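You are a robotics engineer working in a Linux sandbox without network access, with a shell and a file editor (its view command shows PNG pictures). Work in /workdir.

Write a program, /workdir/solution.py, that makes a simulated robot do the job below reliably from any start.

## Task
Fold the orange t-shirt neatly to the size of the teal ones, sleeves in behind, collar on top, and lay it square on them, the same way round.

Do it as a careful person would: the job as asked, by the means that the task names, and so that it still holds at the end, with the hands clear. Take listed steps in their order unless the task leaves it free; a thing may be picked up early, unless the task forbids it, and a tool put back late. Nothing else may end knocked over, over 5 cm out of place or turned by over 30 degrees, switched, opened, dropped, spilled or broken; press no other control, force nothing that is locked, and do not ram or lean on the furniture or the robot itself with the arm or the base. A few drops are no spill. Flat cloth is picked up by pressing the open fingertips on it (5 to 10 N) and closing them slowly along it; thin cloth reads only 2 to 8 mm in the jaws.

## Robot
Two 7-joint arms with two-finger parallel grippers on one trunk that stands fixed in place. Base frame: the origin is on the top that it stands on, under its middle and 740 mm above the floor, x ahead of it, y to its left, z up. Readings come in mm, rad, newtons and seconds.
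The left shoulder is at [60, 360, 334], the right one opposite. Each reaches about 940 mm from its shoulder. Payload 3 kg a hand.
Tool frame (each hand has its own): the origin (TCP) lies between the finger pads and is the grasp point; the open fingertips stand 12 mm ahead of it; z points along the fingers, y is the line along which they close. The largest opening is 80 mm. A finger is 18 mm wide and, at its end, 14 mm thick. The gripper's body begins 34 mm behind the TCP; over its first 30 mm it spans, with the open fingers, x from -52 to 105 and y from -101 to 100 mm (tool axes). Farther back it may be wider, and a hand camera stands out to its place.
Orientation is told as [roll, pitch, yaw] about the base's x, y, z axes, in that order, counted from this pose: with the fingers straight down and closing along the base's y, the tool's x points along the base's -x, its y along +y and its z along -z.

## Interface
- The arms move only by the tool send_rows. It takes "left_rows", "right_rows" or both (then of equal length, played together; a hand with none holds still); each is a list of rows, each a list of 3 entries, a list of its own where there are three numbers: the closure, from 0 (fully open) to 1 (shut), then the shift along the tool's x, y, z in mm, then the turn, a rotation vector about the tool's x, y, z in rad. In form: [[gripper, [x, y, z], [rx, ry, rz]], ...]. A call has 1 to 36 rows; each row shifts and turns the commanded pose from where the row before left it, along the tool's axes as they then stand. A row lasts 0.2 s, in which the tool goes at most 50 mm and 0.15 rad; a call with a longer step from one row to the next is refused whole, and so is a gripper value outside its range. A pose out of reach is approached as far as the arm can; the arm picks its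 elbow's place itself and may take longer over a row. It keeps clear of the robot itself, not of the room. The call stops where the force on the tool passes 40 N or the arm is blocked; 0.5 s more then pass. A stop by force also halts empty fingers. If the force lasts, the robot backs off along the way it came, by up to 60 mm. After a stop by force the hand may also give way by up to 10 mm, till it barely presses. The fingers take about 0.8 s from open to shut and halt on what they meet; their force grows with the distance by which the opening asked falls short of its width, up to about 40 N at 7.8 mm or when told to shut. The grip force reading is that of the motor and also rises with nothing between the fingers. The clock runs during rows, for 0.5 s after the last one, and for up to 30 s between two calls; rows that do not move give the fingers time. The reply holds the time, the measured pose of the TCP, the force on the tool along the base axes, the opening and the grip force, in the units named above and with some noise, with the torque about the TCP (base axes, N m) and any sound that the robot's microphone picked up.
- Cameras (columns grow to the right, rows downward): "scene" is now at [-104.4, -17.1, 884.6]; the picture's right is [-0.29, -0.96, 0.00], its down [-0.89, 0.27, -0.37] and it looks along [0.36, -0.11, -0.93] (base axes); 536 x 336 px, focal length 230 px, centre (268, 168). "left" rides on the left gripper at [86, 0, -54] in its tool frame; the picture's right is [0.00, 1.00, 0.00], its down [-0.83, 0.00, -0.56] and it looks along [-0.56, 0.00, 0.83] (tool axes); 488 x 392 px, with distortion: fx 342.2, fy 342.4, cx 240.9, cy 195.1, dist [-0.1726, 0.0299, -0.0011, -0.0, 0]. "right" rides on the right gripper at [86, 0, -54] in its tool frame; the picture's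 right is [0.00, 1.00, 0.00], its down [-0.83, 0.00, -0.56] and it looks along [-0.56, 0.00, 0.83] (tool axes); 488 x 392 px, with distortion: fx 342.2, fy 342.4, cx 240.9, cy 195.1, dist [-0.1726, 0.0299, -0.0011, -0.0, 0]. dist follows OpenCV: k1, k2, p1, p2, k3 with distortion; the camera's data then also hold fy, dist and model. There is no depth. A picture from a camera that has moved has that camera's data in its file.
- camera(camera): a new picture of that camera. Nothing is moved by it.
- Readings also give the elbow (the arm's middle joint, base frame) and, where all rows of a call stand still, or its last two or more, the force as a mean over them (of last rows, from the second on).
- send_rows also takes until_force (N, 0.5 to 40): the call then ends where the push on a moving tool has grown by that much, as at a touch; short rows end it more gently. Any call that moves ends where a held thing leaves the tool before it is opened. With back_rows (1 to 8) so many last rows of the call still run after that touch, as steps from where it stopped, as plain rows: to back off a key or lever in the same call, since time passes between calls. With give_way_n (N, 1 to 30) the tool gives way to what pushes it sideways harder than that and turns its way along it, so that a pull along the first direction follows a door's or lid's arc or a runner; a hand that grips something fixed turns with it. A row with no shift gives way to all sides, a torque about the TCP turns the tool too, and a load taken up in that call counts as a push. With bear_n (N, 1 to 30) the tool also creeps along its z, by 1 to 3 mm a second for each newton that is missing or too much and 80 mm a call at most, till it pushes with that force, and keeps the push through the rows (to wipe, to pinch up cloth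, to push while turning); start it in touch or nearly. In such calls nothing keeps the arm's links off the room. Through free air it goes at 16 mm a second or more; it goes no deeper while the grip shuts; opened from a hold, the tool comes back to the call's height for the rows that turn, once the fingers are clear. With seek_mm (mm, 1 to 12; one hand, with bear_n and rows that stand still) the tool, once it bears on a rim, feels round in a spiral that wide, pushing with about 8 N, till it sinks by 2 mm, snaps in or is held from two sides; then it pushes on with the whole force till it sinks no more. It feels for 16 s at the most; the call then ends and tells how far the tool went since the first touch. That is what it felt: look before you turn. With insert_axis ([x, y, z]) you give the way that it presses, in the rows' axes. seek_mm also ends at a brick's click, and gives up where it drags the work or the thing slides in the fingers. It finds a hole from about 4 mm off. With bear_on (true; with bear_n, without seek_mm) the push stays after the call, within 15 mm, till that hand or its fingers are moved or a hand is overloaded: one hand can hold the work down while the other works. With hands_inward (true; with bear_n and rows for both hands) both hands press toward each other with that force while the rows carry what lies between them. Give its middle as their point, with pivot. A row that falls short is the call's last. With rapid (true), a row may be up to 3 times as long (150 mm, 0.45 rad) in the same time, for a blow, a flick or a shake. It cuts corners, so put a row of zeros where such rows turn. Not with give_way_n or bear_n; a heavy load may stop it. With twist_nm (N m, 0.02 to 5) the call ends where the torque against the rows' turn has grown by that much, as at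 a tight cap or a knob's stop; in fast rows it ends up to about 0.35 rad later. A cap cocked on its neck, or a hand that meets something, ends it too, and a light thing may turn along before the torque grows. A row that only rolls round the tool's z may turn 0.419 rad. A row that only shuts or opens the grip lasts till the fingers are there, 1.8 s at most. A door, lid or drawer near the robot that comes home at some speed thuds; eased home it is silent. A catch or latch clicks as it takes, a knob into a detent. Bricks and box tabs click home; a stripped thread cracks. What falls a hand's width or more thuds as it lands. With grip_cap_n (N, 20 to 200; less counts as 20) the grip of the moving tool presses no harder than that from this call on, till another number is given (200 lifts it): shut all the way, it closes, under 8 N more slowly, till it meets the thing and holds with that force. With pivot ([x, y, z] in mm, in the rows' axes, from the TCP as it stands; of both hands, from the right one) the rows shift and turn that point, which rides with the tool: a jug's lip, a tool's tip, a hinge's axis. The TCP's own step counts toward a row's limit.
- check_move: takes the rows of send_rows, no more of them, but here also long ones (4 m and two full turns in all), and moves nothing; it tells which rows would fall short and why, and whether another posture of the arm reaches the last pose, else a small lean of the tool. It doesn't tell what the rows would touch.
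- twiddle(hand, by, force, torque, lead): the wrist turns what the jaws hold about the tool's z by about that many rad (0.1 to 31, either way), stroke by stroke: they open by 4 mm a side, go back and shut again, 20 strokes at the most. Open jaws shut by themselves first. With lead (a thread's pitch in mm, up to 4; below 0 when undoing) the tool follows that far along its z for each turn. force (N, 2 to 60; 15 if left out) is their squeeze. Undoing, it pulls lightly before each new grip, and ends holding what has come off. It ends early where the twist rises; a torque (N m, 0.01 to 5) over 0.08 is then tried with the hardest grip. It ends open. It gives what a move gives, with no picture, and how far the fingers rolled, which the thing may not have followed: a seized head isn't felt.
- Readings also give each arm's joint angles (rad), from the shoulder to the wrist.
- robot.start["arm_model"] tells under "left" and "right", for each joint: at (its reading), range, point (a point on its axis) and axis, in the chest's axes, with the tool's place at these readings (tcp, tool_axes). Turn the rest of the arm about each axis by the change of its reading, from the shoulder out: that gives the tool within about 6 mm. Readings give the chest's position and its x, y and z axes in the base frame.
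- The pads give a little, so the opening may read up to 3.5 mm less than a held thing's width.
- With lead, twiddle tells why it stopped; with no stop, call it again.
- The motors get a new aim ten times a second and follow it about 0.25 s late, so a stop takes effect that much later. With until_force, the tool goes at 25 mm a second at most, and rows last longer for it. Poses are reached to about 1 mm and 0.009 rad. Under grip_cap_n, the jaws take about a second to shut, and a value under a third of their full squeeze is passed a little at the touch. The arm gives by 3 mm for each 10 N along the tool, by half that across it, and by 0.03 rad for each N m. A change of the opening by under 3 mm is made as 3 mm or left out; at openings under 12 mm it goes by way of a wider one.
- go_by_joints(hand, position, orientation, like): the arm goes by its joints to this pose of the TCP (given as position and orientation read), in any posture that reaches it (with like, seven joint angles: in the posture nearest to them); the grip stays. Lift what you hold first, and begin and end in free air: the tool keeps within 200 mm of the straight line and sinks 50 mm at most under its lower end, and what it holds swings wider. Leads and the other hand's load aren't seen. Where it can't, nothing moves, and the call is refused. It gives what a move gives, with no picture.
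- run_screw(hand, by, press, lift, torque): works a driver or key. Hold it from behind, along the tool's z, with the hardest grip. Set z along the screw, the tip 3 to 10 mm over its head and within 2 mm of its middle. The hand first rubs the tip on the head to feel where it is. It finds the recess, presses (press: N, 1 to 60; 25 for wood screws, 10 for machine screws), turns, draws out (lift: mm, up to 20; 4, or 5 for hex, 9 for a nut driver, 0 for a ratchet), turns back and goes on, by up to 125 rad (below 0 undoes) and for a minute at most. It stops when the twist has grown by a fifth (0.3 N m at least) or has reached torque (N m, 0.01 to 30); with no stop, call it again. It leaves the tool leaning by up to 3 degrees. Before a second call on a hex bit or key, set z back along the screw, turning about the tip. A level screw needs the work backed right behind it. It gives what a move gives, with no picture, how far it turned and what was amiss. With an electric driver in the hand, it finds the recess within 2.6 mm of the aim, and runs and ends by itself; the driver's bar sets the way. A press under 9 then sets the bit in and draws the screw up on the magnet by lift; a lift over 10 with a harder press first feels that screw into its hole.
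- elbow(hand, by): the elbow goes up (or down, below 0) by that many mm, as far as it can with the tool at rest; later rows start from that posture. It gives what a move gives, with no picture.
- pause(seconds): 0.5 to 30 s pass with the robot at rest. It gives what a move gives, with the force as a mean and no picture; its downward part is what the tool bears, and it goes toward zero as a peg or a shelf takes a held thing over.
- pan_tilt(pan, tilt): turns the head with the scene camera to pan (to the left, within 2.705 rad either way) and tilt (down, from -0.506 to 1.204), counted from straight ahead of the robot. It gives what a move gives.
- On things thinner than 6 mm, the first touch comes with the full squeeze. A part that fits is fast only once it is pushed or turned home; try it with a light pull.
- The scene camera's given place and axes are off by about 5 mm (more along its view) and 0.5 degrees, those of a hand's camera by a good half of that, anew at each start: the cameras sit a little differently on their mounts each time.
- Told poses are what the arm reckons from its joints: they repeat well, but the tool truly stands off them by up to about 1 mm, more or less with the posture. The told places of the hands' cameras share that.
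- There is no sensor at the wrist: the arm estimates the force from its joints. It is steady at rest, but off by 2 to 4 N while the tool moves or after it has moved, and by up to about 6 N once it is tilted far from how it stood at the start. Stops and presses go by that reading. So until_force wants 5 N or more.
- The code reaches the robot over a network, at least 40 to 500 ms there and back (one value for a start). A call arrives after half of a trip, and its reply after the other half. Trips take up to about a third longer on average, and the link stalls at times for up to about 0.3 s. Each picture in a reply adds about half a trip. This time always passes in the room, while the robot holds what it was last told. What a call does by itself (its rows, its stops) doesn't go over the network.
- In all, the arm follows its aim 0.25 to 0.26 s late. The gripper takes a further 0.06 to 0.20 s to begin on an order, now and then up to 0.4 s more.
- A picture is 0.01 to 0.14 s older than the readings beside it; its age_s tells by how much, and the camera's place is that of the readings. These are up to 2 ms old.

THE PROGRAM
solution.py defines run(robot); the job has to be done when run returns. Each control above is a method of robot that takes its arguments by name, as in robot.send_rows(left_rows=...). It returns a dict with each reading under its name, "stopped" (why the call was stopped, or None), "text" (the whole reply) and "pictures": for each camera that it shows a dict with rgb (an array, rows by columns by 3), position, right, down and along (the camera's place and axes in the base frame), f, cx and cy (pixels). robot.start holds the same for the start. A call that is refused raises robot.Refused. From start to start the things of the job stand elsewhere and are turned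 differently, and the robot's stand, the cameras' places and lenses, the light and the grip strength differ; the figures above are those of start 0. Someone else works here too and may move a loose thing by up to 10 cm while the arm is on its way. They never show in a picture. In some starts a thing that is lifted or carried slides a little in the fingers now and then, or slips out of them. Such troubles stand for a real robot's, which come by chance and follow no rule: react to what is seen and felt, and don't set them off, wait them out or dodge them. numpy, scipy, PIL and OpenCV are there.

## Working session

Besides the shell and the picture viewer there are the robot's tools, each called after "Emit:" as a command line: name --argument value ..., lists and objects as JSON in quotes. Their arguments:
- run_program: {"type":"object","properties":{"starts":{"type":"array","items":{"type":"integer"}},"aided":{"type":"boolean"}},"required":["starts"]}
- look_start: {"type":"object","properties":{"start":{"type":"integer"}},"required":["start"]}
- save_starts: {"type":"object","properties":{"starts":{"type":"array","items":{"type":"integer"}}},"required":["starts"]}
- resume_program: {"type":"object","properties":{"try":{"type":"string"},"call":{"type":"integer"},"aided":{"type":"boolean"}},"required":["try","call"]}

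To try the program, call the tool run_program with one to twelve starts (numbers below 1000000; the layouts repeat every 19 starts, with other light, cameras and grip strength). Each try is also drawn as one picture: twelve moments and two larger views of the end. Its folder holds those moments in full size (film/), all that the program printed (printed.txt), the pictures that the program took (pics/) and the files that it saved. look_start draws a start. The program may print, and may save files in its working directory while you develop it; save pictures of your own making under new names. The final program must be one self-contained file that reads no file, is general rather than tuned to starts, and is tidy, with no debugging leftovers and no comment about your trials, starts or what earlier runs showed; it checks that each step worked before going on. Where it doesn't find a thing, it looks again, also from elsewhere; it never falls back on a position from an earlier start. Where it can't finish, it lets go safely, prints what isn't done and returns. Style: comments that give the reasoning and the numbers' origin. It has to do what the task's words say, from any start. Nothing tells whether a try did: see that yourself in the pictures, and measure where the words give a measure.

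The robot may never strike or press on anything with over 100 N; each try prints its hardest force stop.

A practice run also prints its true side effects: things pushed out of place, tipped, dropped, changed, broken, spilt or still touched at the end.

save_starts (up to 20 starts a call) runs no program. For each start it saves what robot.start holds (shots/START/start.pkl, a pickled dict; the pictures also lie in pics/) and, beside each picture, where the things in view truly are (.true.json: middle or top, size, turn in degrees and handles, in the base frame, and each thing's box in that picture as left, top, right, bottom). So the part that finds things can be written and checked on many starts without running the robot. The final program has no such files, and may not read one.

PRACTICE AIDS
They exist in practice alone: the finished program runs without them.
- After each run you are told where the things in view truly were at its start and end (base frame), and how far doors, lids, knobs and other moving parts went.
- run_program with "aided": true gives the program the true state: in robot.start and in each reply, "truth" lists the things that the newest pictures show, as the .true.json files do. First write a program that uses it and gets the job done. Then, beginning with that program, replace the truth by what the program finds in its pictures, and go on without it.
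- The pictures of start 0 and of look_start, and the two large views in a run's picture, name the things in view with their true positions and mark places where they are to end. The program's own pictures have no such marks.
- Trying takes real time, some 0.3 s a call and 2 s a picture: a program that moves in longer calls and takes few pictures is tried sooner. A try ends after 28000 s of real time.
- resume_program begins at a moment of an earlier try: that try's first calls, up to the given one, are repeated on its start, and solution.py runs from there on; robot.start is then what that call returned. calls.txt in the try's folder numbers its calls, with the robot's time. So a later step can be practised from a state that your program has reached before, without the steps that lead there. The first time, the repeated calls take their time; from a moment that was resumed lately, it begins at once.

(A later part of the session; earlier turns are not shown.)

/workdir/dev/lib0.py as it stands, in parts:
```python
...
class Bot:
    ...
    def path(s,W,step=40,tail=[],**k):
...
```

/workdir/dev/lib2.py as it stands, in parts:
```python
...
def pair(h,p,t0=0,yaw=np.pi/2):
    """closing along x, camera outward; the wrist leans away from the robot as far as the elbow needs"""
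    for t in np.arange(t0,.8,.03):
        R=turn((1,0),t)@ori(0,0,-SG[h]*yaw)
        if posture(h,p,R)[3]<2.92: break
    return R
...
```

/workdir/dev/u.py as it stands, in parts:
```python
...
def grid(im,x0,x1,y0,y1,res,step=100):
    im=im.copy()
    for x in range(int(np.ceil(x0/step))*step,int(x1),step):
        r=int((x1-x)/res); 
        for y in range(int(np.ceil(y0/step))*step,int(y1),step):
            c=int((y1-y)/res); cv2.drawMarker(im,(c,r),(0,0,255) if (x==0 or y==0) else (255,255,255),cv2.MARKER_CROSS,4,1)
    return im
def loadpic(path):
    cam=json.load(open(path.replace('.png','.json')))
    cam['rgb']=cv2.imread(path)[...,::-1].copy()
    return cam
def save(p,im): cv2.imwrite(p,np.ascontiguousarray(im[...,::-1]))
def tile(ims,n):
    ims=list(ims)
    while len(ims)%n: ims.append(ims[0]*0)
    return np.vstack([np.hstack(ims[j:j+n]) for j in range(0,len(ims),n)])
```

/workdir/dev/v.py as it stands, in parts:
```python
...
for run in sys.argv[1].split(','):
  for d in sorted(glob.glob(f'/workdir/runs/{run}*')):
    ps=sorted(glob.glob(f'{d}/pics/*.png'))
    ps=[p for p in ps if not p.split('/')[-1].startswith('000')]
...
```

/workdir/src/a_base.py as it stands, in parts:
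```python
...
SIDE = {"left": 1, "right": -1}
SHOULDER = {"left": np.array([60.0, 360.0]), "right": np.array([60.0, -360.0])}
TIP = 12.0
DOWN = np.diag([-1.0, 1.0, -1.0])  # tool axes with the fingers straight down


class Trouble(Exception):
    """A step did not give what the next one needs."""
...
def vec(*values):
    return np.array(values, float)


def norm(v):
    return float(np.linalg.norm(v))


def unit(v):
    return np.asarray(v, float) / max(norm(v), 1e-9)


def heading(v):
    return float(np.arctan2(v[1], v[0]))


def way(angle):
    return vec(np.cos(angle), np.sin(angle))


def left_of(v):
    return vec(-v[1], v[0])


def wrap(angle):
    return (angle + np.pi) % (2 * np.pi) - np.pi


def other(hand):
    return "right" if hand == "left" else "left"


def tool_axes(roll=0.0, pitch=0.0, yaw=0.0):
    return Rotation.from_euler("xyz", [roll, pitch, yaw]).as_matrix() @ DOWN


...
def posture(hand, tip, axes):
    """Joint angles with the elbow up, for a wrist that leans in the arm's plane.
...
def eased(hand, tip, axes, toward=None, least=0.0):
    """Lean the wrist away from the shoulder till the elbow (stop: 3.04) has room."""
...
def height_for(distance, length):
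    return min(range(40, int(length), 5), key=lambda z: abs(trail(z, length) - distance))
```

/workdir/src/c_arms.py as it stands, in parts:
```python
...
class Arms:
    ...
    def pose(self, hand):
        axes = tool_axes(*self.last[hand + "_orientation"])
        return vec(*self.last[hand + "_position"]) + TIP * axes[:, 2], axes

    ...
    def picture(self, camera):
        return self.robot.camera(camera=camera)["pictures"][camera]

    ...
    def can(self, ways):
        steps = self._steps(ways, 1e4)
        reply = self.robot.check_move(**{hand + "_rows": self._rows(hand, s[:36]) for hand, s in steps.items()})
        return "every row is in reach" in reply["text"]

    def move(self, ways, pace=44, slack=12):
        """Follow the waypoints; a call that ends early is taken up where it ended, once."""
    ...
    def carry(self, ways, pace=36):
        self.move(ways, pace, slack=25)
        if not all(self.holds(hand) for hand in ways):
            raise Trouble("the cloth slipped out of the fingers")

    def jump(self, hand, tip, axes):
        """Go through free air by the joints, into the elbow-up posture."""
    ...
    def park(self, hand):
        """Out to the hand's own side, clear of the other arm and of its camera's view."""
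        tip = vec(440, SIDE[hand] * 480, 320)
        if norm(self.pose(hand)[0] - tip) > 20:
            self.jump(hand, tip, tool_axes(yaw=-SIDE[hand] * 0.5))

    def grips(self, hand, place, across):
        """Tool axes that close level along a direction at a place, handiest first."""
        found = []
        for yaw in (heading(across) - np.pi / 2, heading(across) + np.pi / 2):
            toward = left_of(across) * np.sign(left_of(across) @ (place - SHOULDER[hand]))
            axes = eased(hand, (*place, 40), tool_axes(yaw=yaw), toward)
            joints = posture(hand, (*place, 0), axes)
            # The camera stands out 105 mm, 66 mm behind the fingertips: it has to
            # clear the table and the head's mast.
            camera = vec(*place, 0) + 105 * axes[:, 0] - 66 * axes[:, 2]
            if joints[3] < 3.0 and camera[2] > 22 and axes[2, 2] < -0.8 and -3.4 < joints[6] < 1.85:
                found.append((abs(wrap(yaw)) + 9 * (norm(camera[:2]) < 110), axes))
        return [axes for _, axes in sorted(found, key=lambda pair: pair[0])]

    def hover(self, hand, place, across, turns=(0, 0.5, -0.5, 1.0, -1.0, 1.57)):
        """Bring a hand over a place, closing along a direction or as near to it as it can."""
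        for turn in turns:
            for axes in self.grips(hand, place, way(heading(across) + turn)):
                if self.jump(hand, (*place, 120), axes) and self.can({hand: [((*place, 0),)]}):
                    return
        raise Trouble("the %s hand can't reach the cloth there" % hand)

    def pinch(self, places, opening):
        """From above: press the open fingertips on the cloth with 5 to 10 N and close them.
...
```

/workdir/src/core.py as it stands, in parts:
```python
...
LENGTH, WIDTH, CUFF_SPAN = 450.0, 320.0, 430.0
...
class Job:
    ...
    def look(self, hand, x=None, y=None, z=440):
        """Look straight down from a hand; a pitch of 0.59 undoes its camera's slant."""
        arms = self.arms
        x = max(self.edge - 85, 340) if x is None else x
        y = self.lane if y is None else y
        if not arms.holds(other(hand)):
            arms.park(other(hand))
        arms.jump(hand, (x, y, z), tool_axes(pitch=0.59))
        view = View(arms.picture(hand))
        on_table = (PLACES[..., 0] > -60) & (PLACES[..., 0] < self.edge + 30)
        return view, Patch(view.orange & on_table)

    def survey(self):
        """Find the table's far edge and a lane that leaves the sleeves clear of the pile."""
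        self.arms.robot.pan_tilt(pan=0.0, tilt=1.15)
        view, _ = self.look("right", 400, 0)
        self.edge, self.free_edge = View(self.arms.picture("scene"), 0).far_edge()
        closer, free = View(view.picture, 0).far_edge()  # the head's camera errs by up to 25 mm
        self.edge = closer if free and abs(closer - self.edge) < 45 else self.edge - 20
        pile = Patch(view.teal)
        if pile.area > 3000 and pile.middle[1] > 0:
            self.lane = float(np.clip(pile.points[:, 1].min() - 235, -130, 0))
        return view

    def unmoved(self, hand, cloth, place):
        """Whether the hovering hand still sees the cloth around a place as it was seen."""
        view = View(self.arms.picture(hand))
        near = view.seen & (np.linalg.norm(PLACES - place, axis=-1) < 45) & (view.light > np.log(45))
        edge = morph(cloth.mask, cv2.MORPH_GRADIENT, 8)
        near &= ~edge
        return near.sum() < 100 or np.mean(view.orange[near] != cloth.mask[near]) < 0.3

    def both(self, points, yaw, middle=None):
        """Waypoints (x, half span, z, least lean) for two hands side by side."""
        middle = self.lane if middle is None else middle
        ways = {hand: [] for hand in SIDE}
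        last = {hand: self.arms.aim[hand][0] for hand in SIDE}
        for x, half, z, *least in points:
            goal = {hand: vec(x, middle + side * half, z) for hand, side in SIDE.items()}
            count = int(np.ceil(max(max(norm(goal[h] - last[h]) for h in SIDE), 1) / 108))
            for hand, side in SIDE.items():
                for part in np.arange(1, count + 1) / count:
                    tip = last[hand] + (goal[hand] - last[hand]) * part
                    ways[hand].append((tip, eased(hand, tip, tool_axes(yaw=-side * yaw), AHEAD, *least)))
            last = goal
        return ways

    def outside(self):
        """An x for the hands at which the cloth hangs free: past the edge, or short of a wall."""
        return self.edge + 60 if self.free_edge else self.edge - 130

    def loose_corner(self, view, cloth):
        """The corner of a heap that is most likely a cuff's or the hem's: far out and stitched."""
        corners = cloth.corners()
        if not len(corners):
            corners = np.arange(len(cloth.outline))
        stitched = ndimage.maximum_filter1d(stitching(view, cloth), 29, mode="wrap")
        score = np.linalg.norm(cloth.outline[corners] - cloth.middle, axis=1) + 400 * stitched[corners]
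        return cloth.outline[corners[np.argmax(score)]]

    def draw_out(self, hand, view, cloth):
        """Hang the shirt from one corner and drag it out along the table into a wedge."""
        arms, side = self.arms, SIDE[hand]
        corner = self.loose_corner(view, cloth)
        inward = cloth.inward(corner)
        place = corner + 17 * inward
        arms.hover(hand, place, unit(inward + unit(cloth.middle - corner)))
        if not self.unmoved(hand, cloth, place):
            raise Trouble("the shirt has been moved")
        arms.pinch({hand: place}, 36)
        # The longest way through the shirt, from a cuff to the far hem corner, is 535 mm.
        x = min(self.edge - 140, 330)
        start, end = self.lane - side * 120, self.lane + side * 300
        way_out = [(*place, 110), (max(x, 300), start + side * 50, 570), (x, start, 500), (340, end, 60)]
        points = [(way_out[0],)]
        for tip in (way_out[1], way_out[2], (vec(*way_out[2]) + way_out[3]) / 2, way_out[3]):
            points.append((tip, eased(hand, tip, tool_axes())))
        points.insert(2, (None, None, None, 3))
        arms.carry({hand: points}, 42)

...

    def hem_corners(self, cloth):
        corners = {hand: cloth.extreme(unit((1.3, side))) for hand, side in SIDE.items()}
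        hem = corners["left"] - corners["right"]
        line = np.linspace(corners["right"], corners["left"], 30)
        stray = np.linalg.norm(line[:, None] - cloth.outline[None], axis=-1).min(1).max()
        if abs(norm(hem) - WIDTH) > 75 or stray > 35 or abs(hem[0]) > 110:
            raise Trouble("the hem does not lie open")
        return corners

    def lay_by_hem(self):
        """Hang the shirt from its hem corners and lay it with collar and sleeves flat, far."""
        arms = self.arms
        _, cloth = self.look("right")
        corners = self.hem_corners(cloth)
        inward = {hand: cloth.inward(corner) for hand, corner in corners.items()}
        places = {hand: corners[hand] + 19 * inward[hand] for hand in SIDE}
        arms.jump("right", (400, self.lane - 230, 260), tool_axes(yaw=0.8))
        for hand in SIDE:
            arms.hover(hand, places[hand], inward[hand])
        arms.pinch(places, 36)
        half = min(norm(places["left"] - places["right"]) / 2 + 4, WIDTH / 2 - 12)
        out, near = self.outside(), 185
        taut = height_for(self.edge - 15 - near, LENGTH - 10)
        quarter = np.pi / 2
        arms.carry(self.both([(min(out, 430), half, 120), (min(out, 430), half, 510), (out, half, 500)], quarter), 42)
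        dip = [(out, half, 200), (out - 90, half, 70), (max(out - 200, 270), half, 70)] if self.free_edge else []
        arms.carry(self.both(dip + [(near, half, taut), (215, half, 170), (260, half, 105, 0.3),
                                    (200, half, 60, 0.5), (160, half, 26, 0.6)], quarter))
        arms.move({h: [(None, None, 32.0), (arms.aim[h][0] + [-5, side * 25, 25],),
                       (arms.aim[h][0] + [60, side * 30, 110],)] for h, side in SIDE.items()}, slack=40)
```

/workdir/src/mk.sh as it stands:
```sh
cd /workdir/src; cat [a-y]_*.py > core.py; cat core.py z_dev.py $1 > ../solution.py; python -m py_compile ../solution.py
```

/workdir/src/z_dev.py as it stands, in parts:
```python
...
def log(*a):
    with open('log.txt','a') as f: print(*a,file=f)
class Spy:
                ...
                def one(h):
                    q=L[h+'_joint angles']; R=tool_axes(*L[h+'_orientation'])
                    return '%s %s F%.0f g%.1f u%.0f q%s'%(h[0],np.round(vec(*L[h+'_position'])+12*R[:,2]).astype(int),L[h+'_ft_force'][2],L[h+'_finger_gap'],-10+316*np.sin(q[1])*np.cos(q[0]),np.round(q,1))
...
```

View /tmp/m0.png

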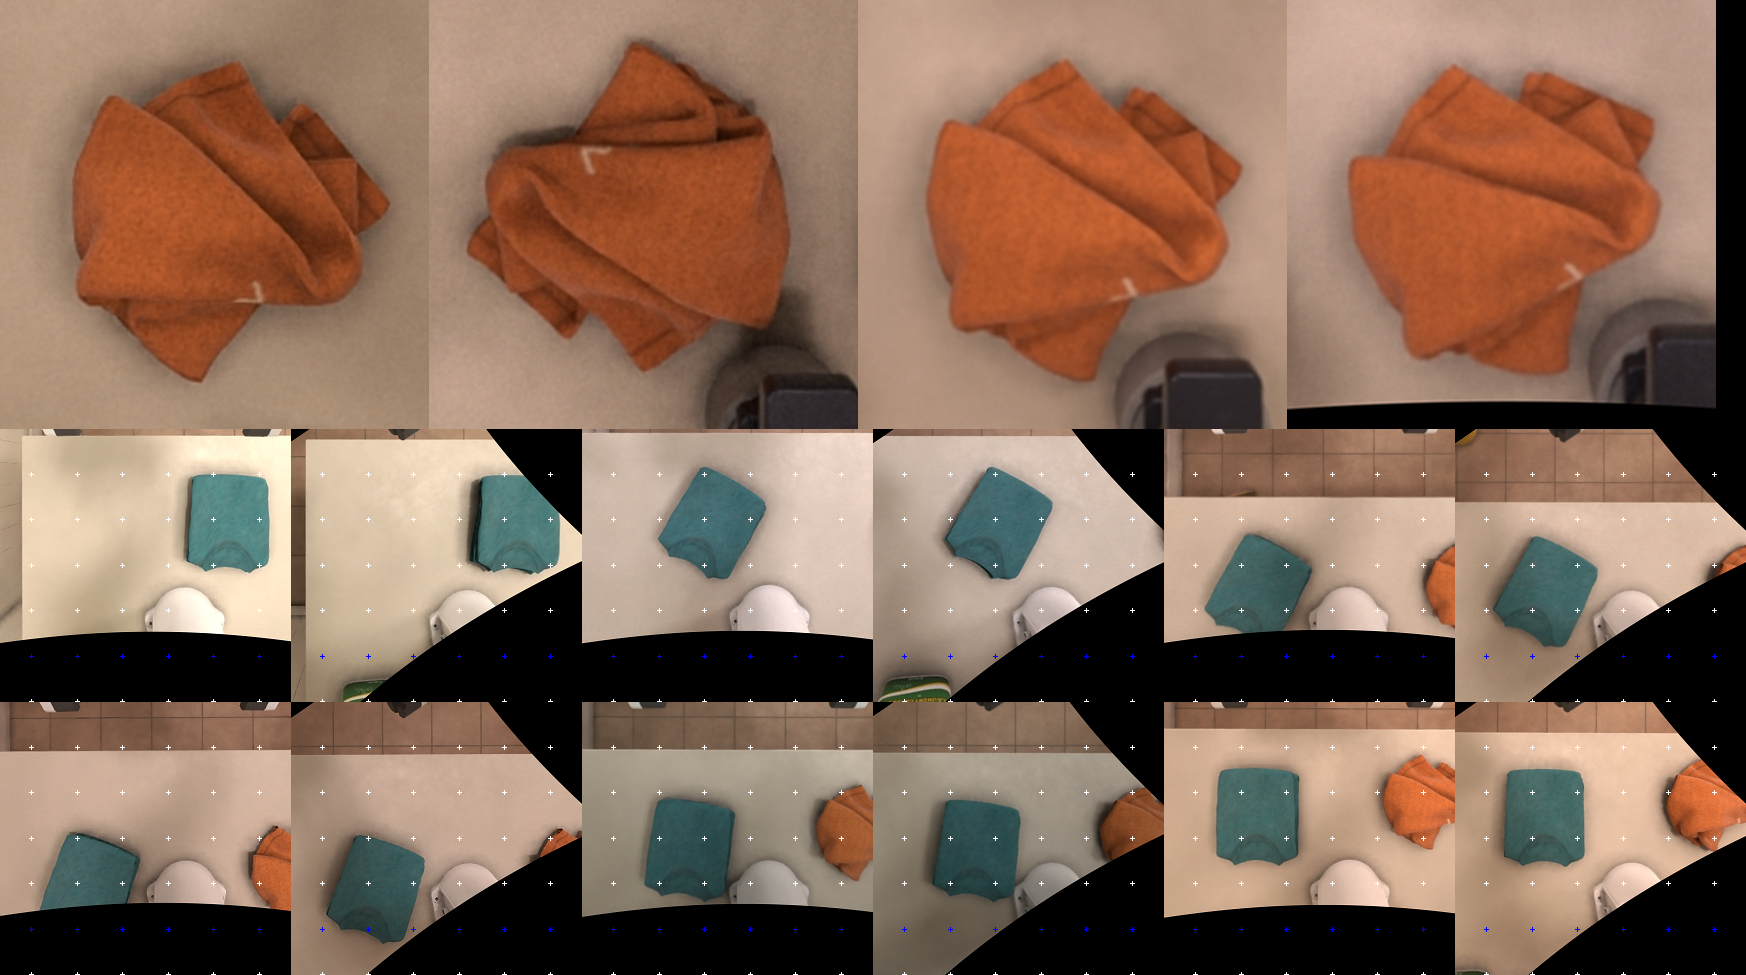

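```bash
cd /workdir/src; python - <<'E'
s=open('c_arms.py').read()
a=s.index('    def grips('); b=s.index('    def hover(')
s=s[:a]+'''    def grips(self, hand, place, across, yaw):
        """Tool axes that close level along a direction at a place, nearest to a yaw first."""
        found = []
        for turned in (heading(across) - np.pi / 2, heading(across) + np.pi / 2):
            toward = left_of(across) * np.sign(left_of(across) @ (place - SHOULDER[hand]))
            axes = eased(hand, (*place, 40), tool_axes(yaw=turned), toward)
            joints = posture(hand, (*place, 0), axes)
            # The camera stands out 105 mm, 66 mm behind the fingertips: it has to
            # clear the table and the head's mast.
            camera = vec(*place, 0) + 105 * axes[:, 0] - 66 * axes[:, 2]
            if joints[3] < 3.0 and camera[2] > 22 and axes[2, 2] < -0.8 and -3.0 < joints[6] < 1.7:
                found.append((abs(wrap(turned - yaw)) + 9 * (norm(camera[:2]) < 110), axes))
        return [axes for _, axes in sorted(found, key=lambda pair: pair[0])]

'''+s[b:]
s=s.replace('''    def hover(self, hand, place, across, turns=(0, 0.5, -0.5, 1.0, -1.0, 1.57)):
        """Bring a hand over a place, closing along a direction or as near to it as it can."""
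        for turn in turns:
            for axes in self.grips(hand, place, way(heading(across) + turn)):''','''    def hover(self, hand, place, across, yaw=None):
        """Bring a hand over a place, closing along a direction or as near to it as it can."""
        yaw = SIDE[hand] * CAMERA_OUT if yaw is None else yaw
        for turn in (0, 0.35, -0.35, 0.7, -0.7, 1.1, -1.1, 1.57):
            for axes in self.grips(hand, place, way(heading(across) + turn), yaw):''')
s+='''    def let_go(self, hands, opening=44.0):
        """Open, and rise clear of the cloth, a little toward each hand's own side."""
        self.move({hand: [(None, None, opening), (self.aim[hand][0] + [5, SIDE[hand] * 25, 90],)]
                   for hand in hands}, slack=40)


'''
s=s.replace('empty")\n\n\n    def let_go','empty")\n\n    def let_go')
open('c_arms.py','w').write(s)
s=open('a_base.py').read()
s=s.replace('''straight down

''','''straight down
CAMERA_OUT = -np.pi / 2           # times SIDE: the yaw in the middle of the wrist's range

''',1)
open('a_base.py','w').write(s)
s=open('d_spread.py').read()
s=s.replace('def both(self, points, yaw, middle=None)','def both(self, points, middle=None)').replace('tool_axes(yaw=-side * yaw)','tool_axes(yaw=side * CAMERA_OUT)')
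s=s.replace('400 * stitched[corners]','250 * np.minimum(stitched[corners], 0.05)')
a=s.index('    def draw_out('); b=s.index('    def hem_corners(')
s=s[:a]+'''    def take(self, hand, cloth, place, across, opening):
        self.arms.hover(hand, place, across)
        if not self.unmoved(hand, cloth, place):
            raise Trouble("the shirt has been moved")
        self.arms.pinch({hand: place}, opening)

    def take_corner(self, hand, cloth, corner):
        """Pinch across the last 23 mm of a corner, so that no other layer comes along."""
        inward = cloth.inward(corner, 30)
        self.take(hand, cloth, corner + 14 * inward, left_of(inward), 32)

    def draw_out(self, hand):
        """Hang the shirt from one hand and drag it out along the table into a wedge."""
        arms, side = self.arms, SIDE[hand]
        x = min(self.edge - 140, 330)
        start, end = vec(x, self.lane - side * 120, 500), vec(340, self.lane + side * 300, 60)
        top = vec(max(x, 300), start[1] + side * 50, 570)  # cuff to far hem corner is 535 mm
        points = [(tip, eased(hand, tip, tool_axes(yaw=side * CAMERA_OUT)))
                  for tip in (top, start, (start + end) / 2, end)]
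        arms.carry({hand: [(arms.aim[hand][0] + [0, 0, 110],), points[0], (None, None, None, 3)] + points[1:]}, 42)

    def lobes(self, cloth, held):
        """The wedge's farthest point, and the next lobe beside it if there is one.

        Under a held cuff these are the far hem corner and the other sleeve.
        """
        reach = np.linalg.norm(cloth.outline - held, axis=1)
        tops = np.flatnonzero(reach == ndimage.maximum_filter1d(reach, 25, mode="wrap"))
        farthest = cloth.outline[np.argmax(reach)]
        across = left_of(unit(farthest - held))
        beside = [i for i in tops if reach[i] > max(330, reach.max() - 100)
                  and abs((cloth.outline[i] - farthest) @ across) > 70]
        return farthest, cloth.outline[max(beside, key=lambda i: reach[i])] if beside else None

    def take_cuffs(self):
        """Get a cuff into each hand, passing the shirt from corner to farthest corner if need be."""
        arms, hand = self.arms, "right"
        view, cloth = self.look_at_shirt(hand)
        self.take_corner(hand, cloth, self.loose_corner(view, cloth))
        for _ in range(4):
            self.draw_out(hand)
            held, hand = arms.aim[hand][0][:2], other(hand)
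            _, cloth = self.look(hand, y=self.lane + SIDE[hand] * 40, z=420)
            farthest, cuff = self.lobes(cloth, held)
            if cuff is not None:
                inward = cloth.inward(cuff)
                return self.take(hand, cloth, cuff + 17 * inward, inward, 36)
            self.take_corner(hand, cloth, farthest)
            arms.let_go([other(hand)])
            arms.park(other(hand))
        raise Trouble("no second sleeve shows")

    def lay_by_cuffs(self):
        """Stretch the shirt between its cuffs and lay it down with its hem flat near the far edge."""
        arms = self.arms
        half, drop = CUFF_SPAN / 2, 345  # the hem hangs 345 mm under the cuffs
        out, near = self.outside(), 260
        taut = height_for(self.edge - 35 - near, drop) if self.free_edge else 200
        arms.carry(self.both([(min(out, 400), half - 25, 330), (out - 40, half, 430), (out, half, 400)]), 42)
        dip = [(out, half, 280), (out - 100, half, max(taut, 230))] if self.free_edge else []
        arms.carry(self.both(dip + [(near, half, taut), (215, 130, taut / 2), (170, 100, 45)]))
        arms.let_go(SIDE)

'''+s[b:]
s=s.replace('''        quarter = np.pi / 2
''','').replace('], quarter)','])')
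s=s.replace('''    def survey(self):''','''    def look_at_shirt(self, hand):
        """Find the shirt, then look from right above it, where its heights don't shift its outline."""
        for y in (self.lane, self.lane + 250, self.lane - 250):
            _, cloth = self.look(hand, y=y)
            if cloth.area > 8000:
                return self.look(hand, max(cloth.middle[0] + 105, 300), cloth.middle[1], 380 + 60 * (cloth.area > 45000))
        raise Trouble("the orange shirt is nowhere to be seen")

    def survey(self):''')
s=s.replace('''        return view

    def unmoved''','''
    def unmoved''')
s=s.replace("        arms.jump(hand, (x, y, z), tool_axes(pitch=0.59))\n","        if norm(arms.pose(hand)[0] - (x, y, z)) > 30:\n            arms.jump(hand, (x, y, z), tool_axes(pitch=0.59))\n")
open('d_spread.py','w').write(s)
E
cat > t1.py <<'E'
def run(robot):
    j=Job(Spy(robot))
    try:
        j.survey(); log('edge',j.edge,j.free_edge,j.lane)
        j.take_cuffs(); log('== cuffs')
        j.lay_by_cuffs(); log('== hem')
        j.lay_by_hem(); log('== flat')
        j.look('right')
    except Trouble as e:
        log('TROUBLE',e); j.arms.picture('scene')
E
sh mk.sh t1.py
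cat > ../dev/v2.py <<'E'
import sys,glob,os,json
from u import *
# v2.py RUN res box first [all]: one row of rectified high hand-camera pictures per start
os.path.exists("/tmp/m0.png") and os.remove("/tmp/m0.png")
res=float(sys.argv[2]); box=[float(v) for v in sys.argv[3].split(',')]; first=int(sys.argv[4]); ims=[]
for run in sys.argv[1].split(','):
  for d in sorted(glob.glob(f'/workdir/runs/{run}*')):
    cs=[(p,loadpic(p)) for p in sorted(glob.glob(f'{d}/pics/*.png')) if '/000' not in p]
    cs=[(p,c) for k,(p,c) in enumerate(cs) if ('scene' not in p and c['position'][2]>330 and c['along'][2]<-.9) or ('scene' in p and (k==len(cs)-1 or len(sys.argv)>5))]
    for p,c in cs[first:]:
      im=grid(top(c,*box,res,5),*box,res); cv2.putText(im,d.split('/')[-1].replace('_start','/')+':'+p.split('/')[-1][:5],(3,14),0,.5,(0,0,255),1); ims.append(im)
save('/tmp/m0.png',tile(ims,min(len(ims),max(1,1700//ims[0].shape[1]))))
E
```

```text
(no output)
```

Emit:
run_program --starts '[0,1,6,10,14,16]' --aided true

```text
start 0: the program ran to its end; ended at 102 s after 44 calls; force stops 2, the hardest at 40 N; side effects: kite tee is still touched; picture: runs/044_start0/film.png
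truly, at the start (base frame, mm): orange t-shirt middle [232.0, -69.0, 22.0], its own corners (two of the hem, then the upper outer ends) [[279.0, -39.0, 3.0], [229.0, -75.0, 2.0], [191.0, -12.0, 1.0], [291.0, -177.0, 2.0]], the middle of its top edge [191.0, -110.0, 2.0], 22% lying open
truly, at the end (base frame, mm): orange t-shirt middle [279.0, -61.0, 7.0], its own corners (two of the hem, then the upper outer ends) [[168.0, -205.0, 28.0], [171.0, 84.0, 22.0], [391.0, 157.0, 9.0], [363.0, -260.0, 26.0]], the middle of its top edge [448.0, -76.0, 2.0], 67% lying open; folded teal t-shirt middle [280.0, 263.0, 10.0], turned 85.0 degrees; folded teal t-shirt middle [290.0, 264.0, 31.0], turned 88.0 degrees; nail brush middle [-160.0, -410.0, 17.0], turned 102.0 degrees

start 1: the program ran to its end; ended at 60 s after 31 calls; force stops 0; side effects: none; picture: runs/044_start1/film.png
truly, at the start (base frame, mm): orange t-shirt middle [226.0, 44.0, 22.0], its own corners (two of the hem, then the upper outer ends) [[281.0, 49.0, 3.0], [220.0, 40.0, 2.0], [216.0, 114.0, 1.0], [228.0, -79.0, 2.0]], the middle of its top edge [171.0, 27.0, 2.0], 22% lying open; folded teal t-shirt middle [289.0, 472.0, 31.0], turned 93.0 degrees; folded teal t-shirt middle [278.0, 466.0, 10.0], turned 91.0 degrees
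truly, at the end (base frame, mm): orange t-shirt middle [206.0, 51.0, 17.0], its own corners (two of the hem, then the upper outer ends) [[348.0, 36.0, 2.0], [246.0, 167.0, 19.0], [222.0, 231.0, 1.0], [171.0, -132.0, 12.0]], the middle of its top edge [251.0, -13.0, 2.0], 32% lying open; folded teal t-shirt middle [289.0, 472.0, 31.0], turned 93.0 degrees; folded teal t-shirt middle [278.0, 466.0, 10.0], turned 91.0 degrees

start 6: the program ran to its end; ended at 59 s after 32 calls; force stops 0; side effects: none; picture: runs/044_start6/film.png
truly, at the start (base frame, mm): orange t-shirt middle [199.0, 16.0, 22.0], its own corners (two of the hem, then the upper outer ends) [[239.0, 54.0, 3.0], [197.0, 9.0, 2.0], [148.0, 64.0, 1.0], [278.0, -79.0, 2.0]], the middle of its top edge [167.0, -32.0, 2.0], 22% lying open; folded teal t-shirt middle [290.0, 408.0, 31.0], turned 101.0 degrees; folded teal t-shirt middle [279.0, 396.0, 10.0], turned 98.0 degrees
truly, at the end (base frame, mm): orange t-shirt middle [233.0, 46.0, 22.0], its own corners (two of the hem, then the upper outer ends) [[299.0, 15.0, 2.0], [281.0, 216.0, 7.0], [159.0, 97.0, 1.0], [163.0, -102.0, 1.0]], the middle of its top edge [225.0, 19.0, 13.0], 26% lying open; folded teal t-shirt middle [290.0, 408.0, 31.0], turned 101.0 degrees; folded teal t-shirt middle [279.0, 396.0, 10.0], turned 98.0 degrees

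start 10: the program ran to its end; ended at 59 s after 31 calls; force stops 0; side effects: none; picture: runs/044_start10/film.png
truly, at the start (base frame, mm): orange t-shirt middle [193.0, 124.0, 22.0], its own corners (two of the hem, then the upper outer ends) [[230.0, 165.0, 3.0], [192.0, 117.0, 2.0], [138.0, 167.0, 1.0], [280.0, 37.0, 1.0]], the middle of its top edge [166.0, 73.0, 2.0], 21% lying open; folded teal t-shirt middle [274.0, 495.0, 31.0], turned 87.0 degrees; folded teal t-shirt middle [264.0, 495.0, 10.0], turned 84.0 degrees
truly, at the end (base frame, mm): orange t-shirt middle [213.0, 48.0, 21.0], its own corners (two of the hem, then the upper outer ends) [[235.0, 76.0, 1.0], [216.0, 139.0, 36.0], [166.0, 145.0, 1.0], [153.0, -95.0, 35.0]], the middle of its top edge [227.0, 27.0, 15.0], 26% lying open; folded teal t-shirt middle [274.0, 495.0, 31.0], turned 87.0 degrees; folded teal t-shirt middle [264.0, 495.0, 10.0], turned 84.0 degrees

start 14: the program ran to its end; ended at 71 s after 32 calls; force stops 0; side effects: none; picture: runs/044_start14/film.png
truly, at the start (base frame, mm): orange t-shirt middle [107.0, 114.0, 22.0], its own corners (two of the hem, then the upper outer ends) [[154.0, 144.0, 3.0], [104.0, 108.0, 2.0], [66.0, 171.0, 1.0], [166.0, 6.0, 2.0]], the middle of its top edge [66.0, 73.0, 2.0], 22% lying open; folded teal t-shirt middle [71.0, 583.0, 10.0], turned 68.0 degrees
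truly, at the end (base frame, mm): orange t-shirt middle [230.0, 40.0, 22.0], its own corners (two of the hem, then the upper outer ends) [[182.0, 50.0, 2.0], [177.0, 125.0, 20.0], [190.0, 155.0, 2.0], [159.0, -106.0, 7.0]], the middle of its top edge [222.0, -10.0, 2.0], 23% lying open

start 16: the program ran to its end; ended at 62 s after 32 calls; force stops 0; side effects: none; picture: runs/044_start16/film.png
truly, at the start (base frame, mm): orange t-shirt middle [223.0, 33.0, 22.0], its own corners (two of the hem, then the upper outer ends) [[260.0, 74.0, 3.0], [222.0, 26.0, 2.0], [168.0, 76.0, 1.0], [310.0, -55.0, 2.0]], the middle of its top edge [196.0, -18.0, 2.0], 22% lying open; folded teal t-shirt middle [281.0, 409.0, 31.0], turned 108.0 degrees; folded teal t-shirt middle [272.0, 398.0, 10.0], turned 105.0 degrees
truly, at the end (base frame, mm): orange t-shirt middle [230.0, 42.0, 21.0], its own corners (two of the hem, then the upper outer ends) [[320.0, 39.0, 2.0], [207.0, 110.0, 30.0], [239.0, 171.0, 5.0], [148.0, -86.0, 9.0]], the middle of its top edge [170.0, -8.0, 2.0], 24% lying open; folded teal t-shirt middle [281.0, 409.0, 31.0], turned 108.0 degrees; folded teal t-shirt middle [272.0, 398.0, 10.0], turned 105.0 degrees
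```

```bash
cd /workdir/dev; for d in ../runs/044*; do echo $d; grep -E 'TROUBLE|==|REFUS|CANT|short|stopped|edge' $d/log.txt | cut -c1-250; done; python v2.py 044 2.8 0,540,-380,300 2
```

```text
../runs/044_start0
edge 496.0 True -67.0
== cuffs
== hem
send t=80.7 r=622 l [375 134   5] F2 g35.9 u81 q[ 0.6  0.4  0.   2.7  0.   0.1 -0.2] r [ 402 -142    3] F2 g35.9 u94 q[ 0.5  0.4  0.   2.7 -0.1  0.1 -0.3] stopped in row 2 (left hand): the force on the tool passed its limit at 40 N (the readings
send t=101.4 r=780 l [166  76  29] F1 g3.0 u46 q[ 0.8  0.2  0.3  2.7  0.8  0.6 -1.3] r [ 169 -209   32] F0 g2.2 u44 q[ 0.4  0.2  0.3  2.9  0.5  0.8 -1.5] stopped in row 2 (right hand): the force on the tool passed its limit at 40 N (the reading
TROUBLE stopped in row 2 (right hand): the force on the tool passed its limit at 40 N (the readings are from after the stop); the commanded pose is now the measured one
../runs/044_start1
edge 493.0 True 0.0
== cuffs
== hem
TROUBLE the hem does not lie open
../runs/044_start10
edge 447.0 True 0.0
== cuffs
== hem
TROUBLE the hem does not lie open
../runs/044_start14
edge 396.0 True 0.0
== cuffs
== hem
TROUBLE the hem does not lie open
../runs/044_start16
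edge 494.0 True 0.0
== cuffs
== hem
TROUBLE the hem does not lie open
../runs/044_start6
edge 442.0 True 0.0
== cuffs
== hem
TROUBLE the hem does not lie open
```

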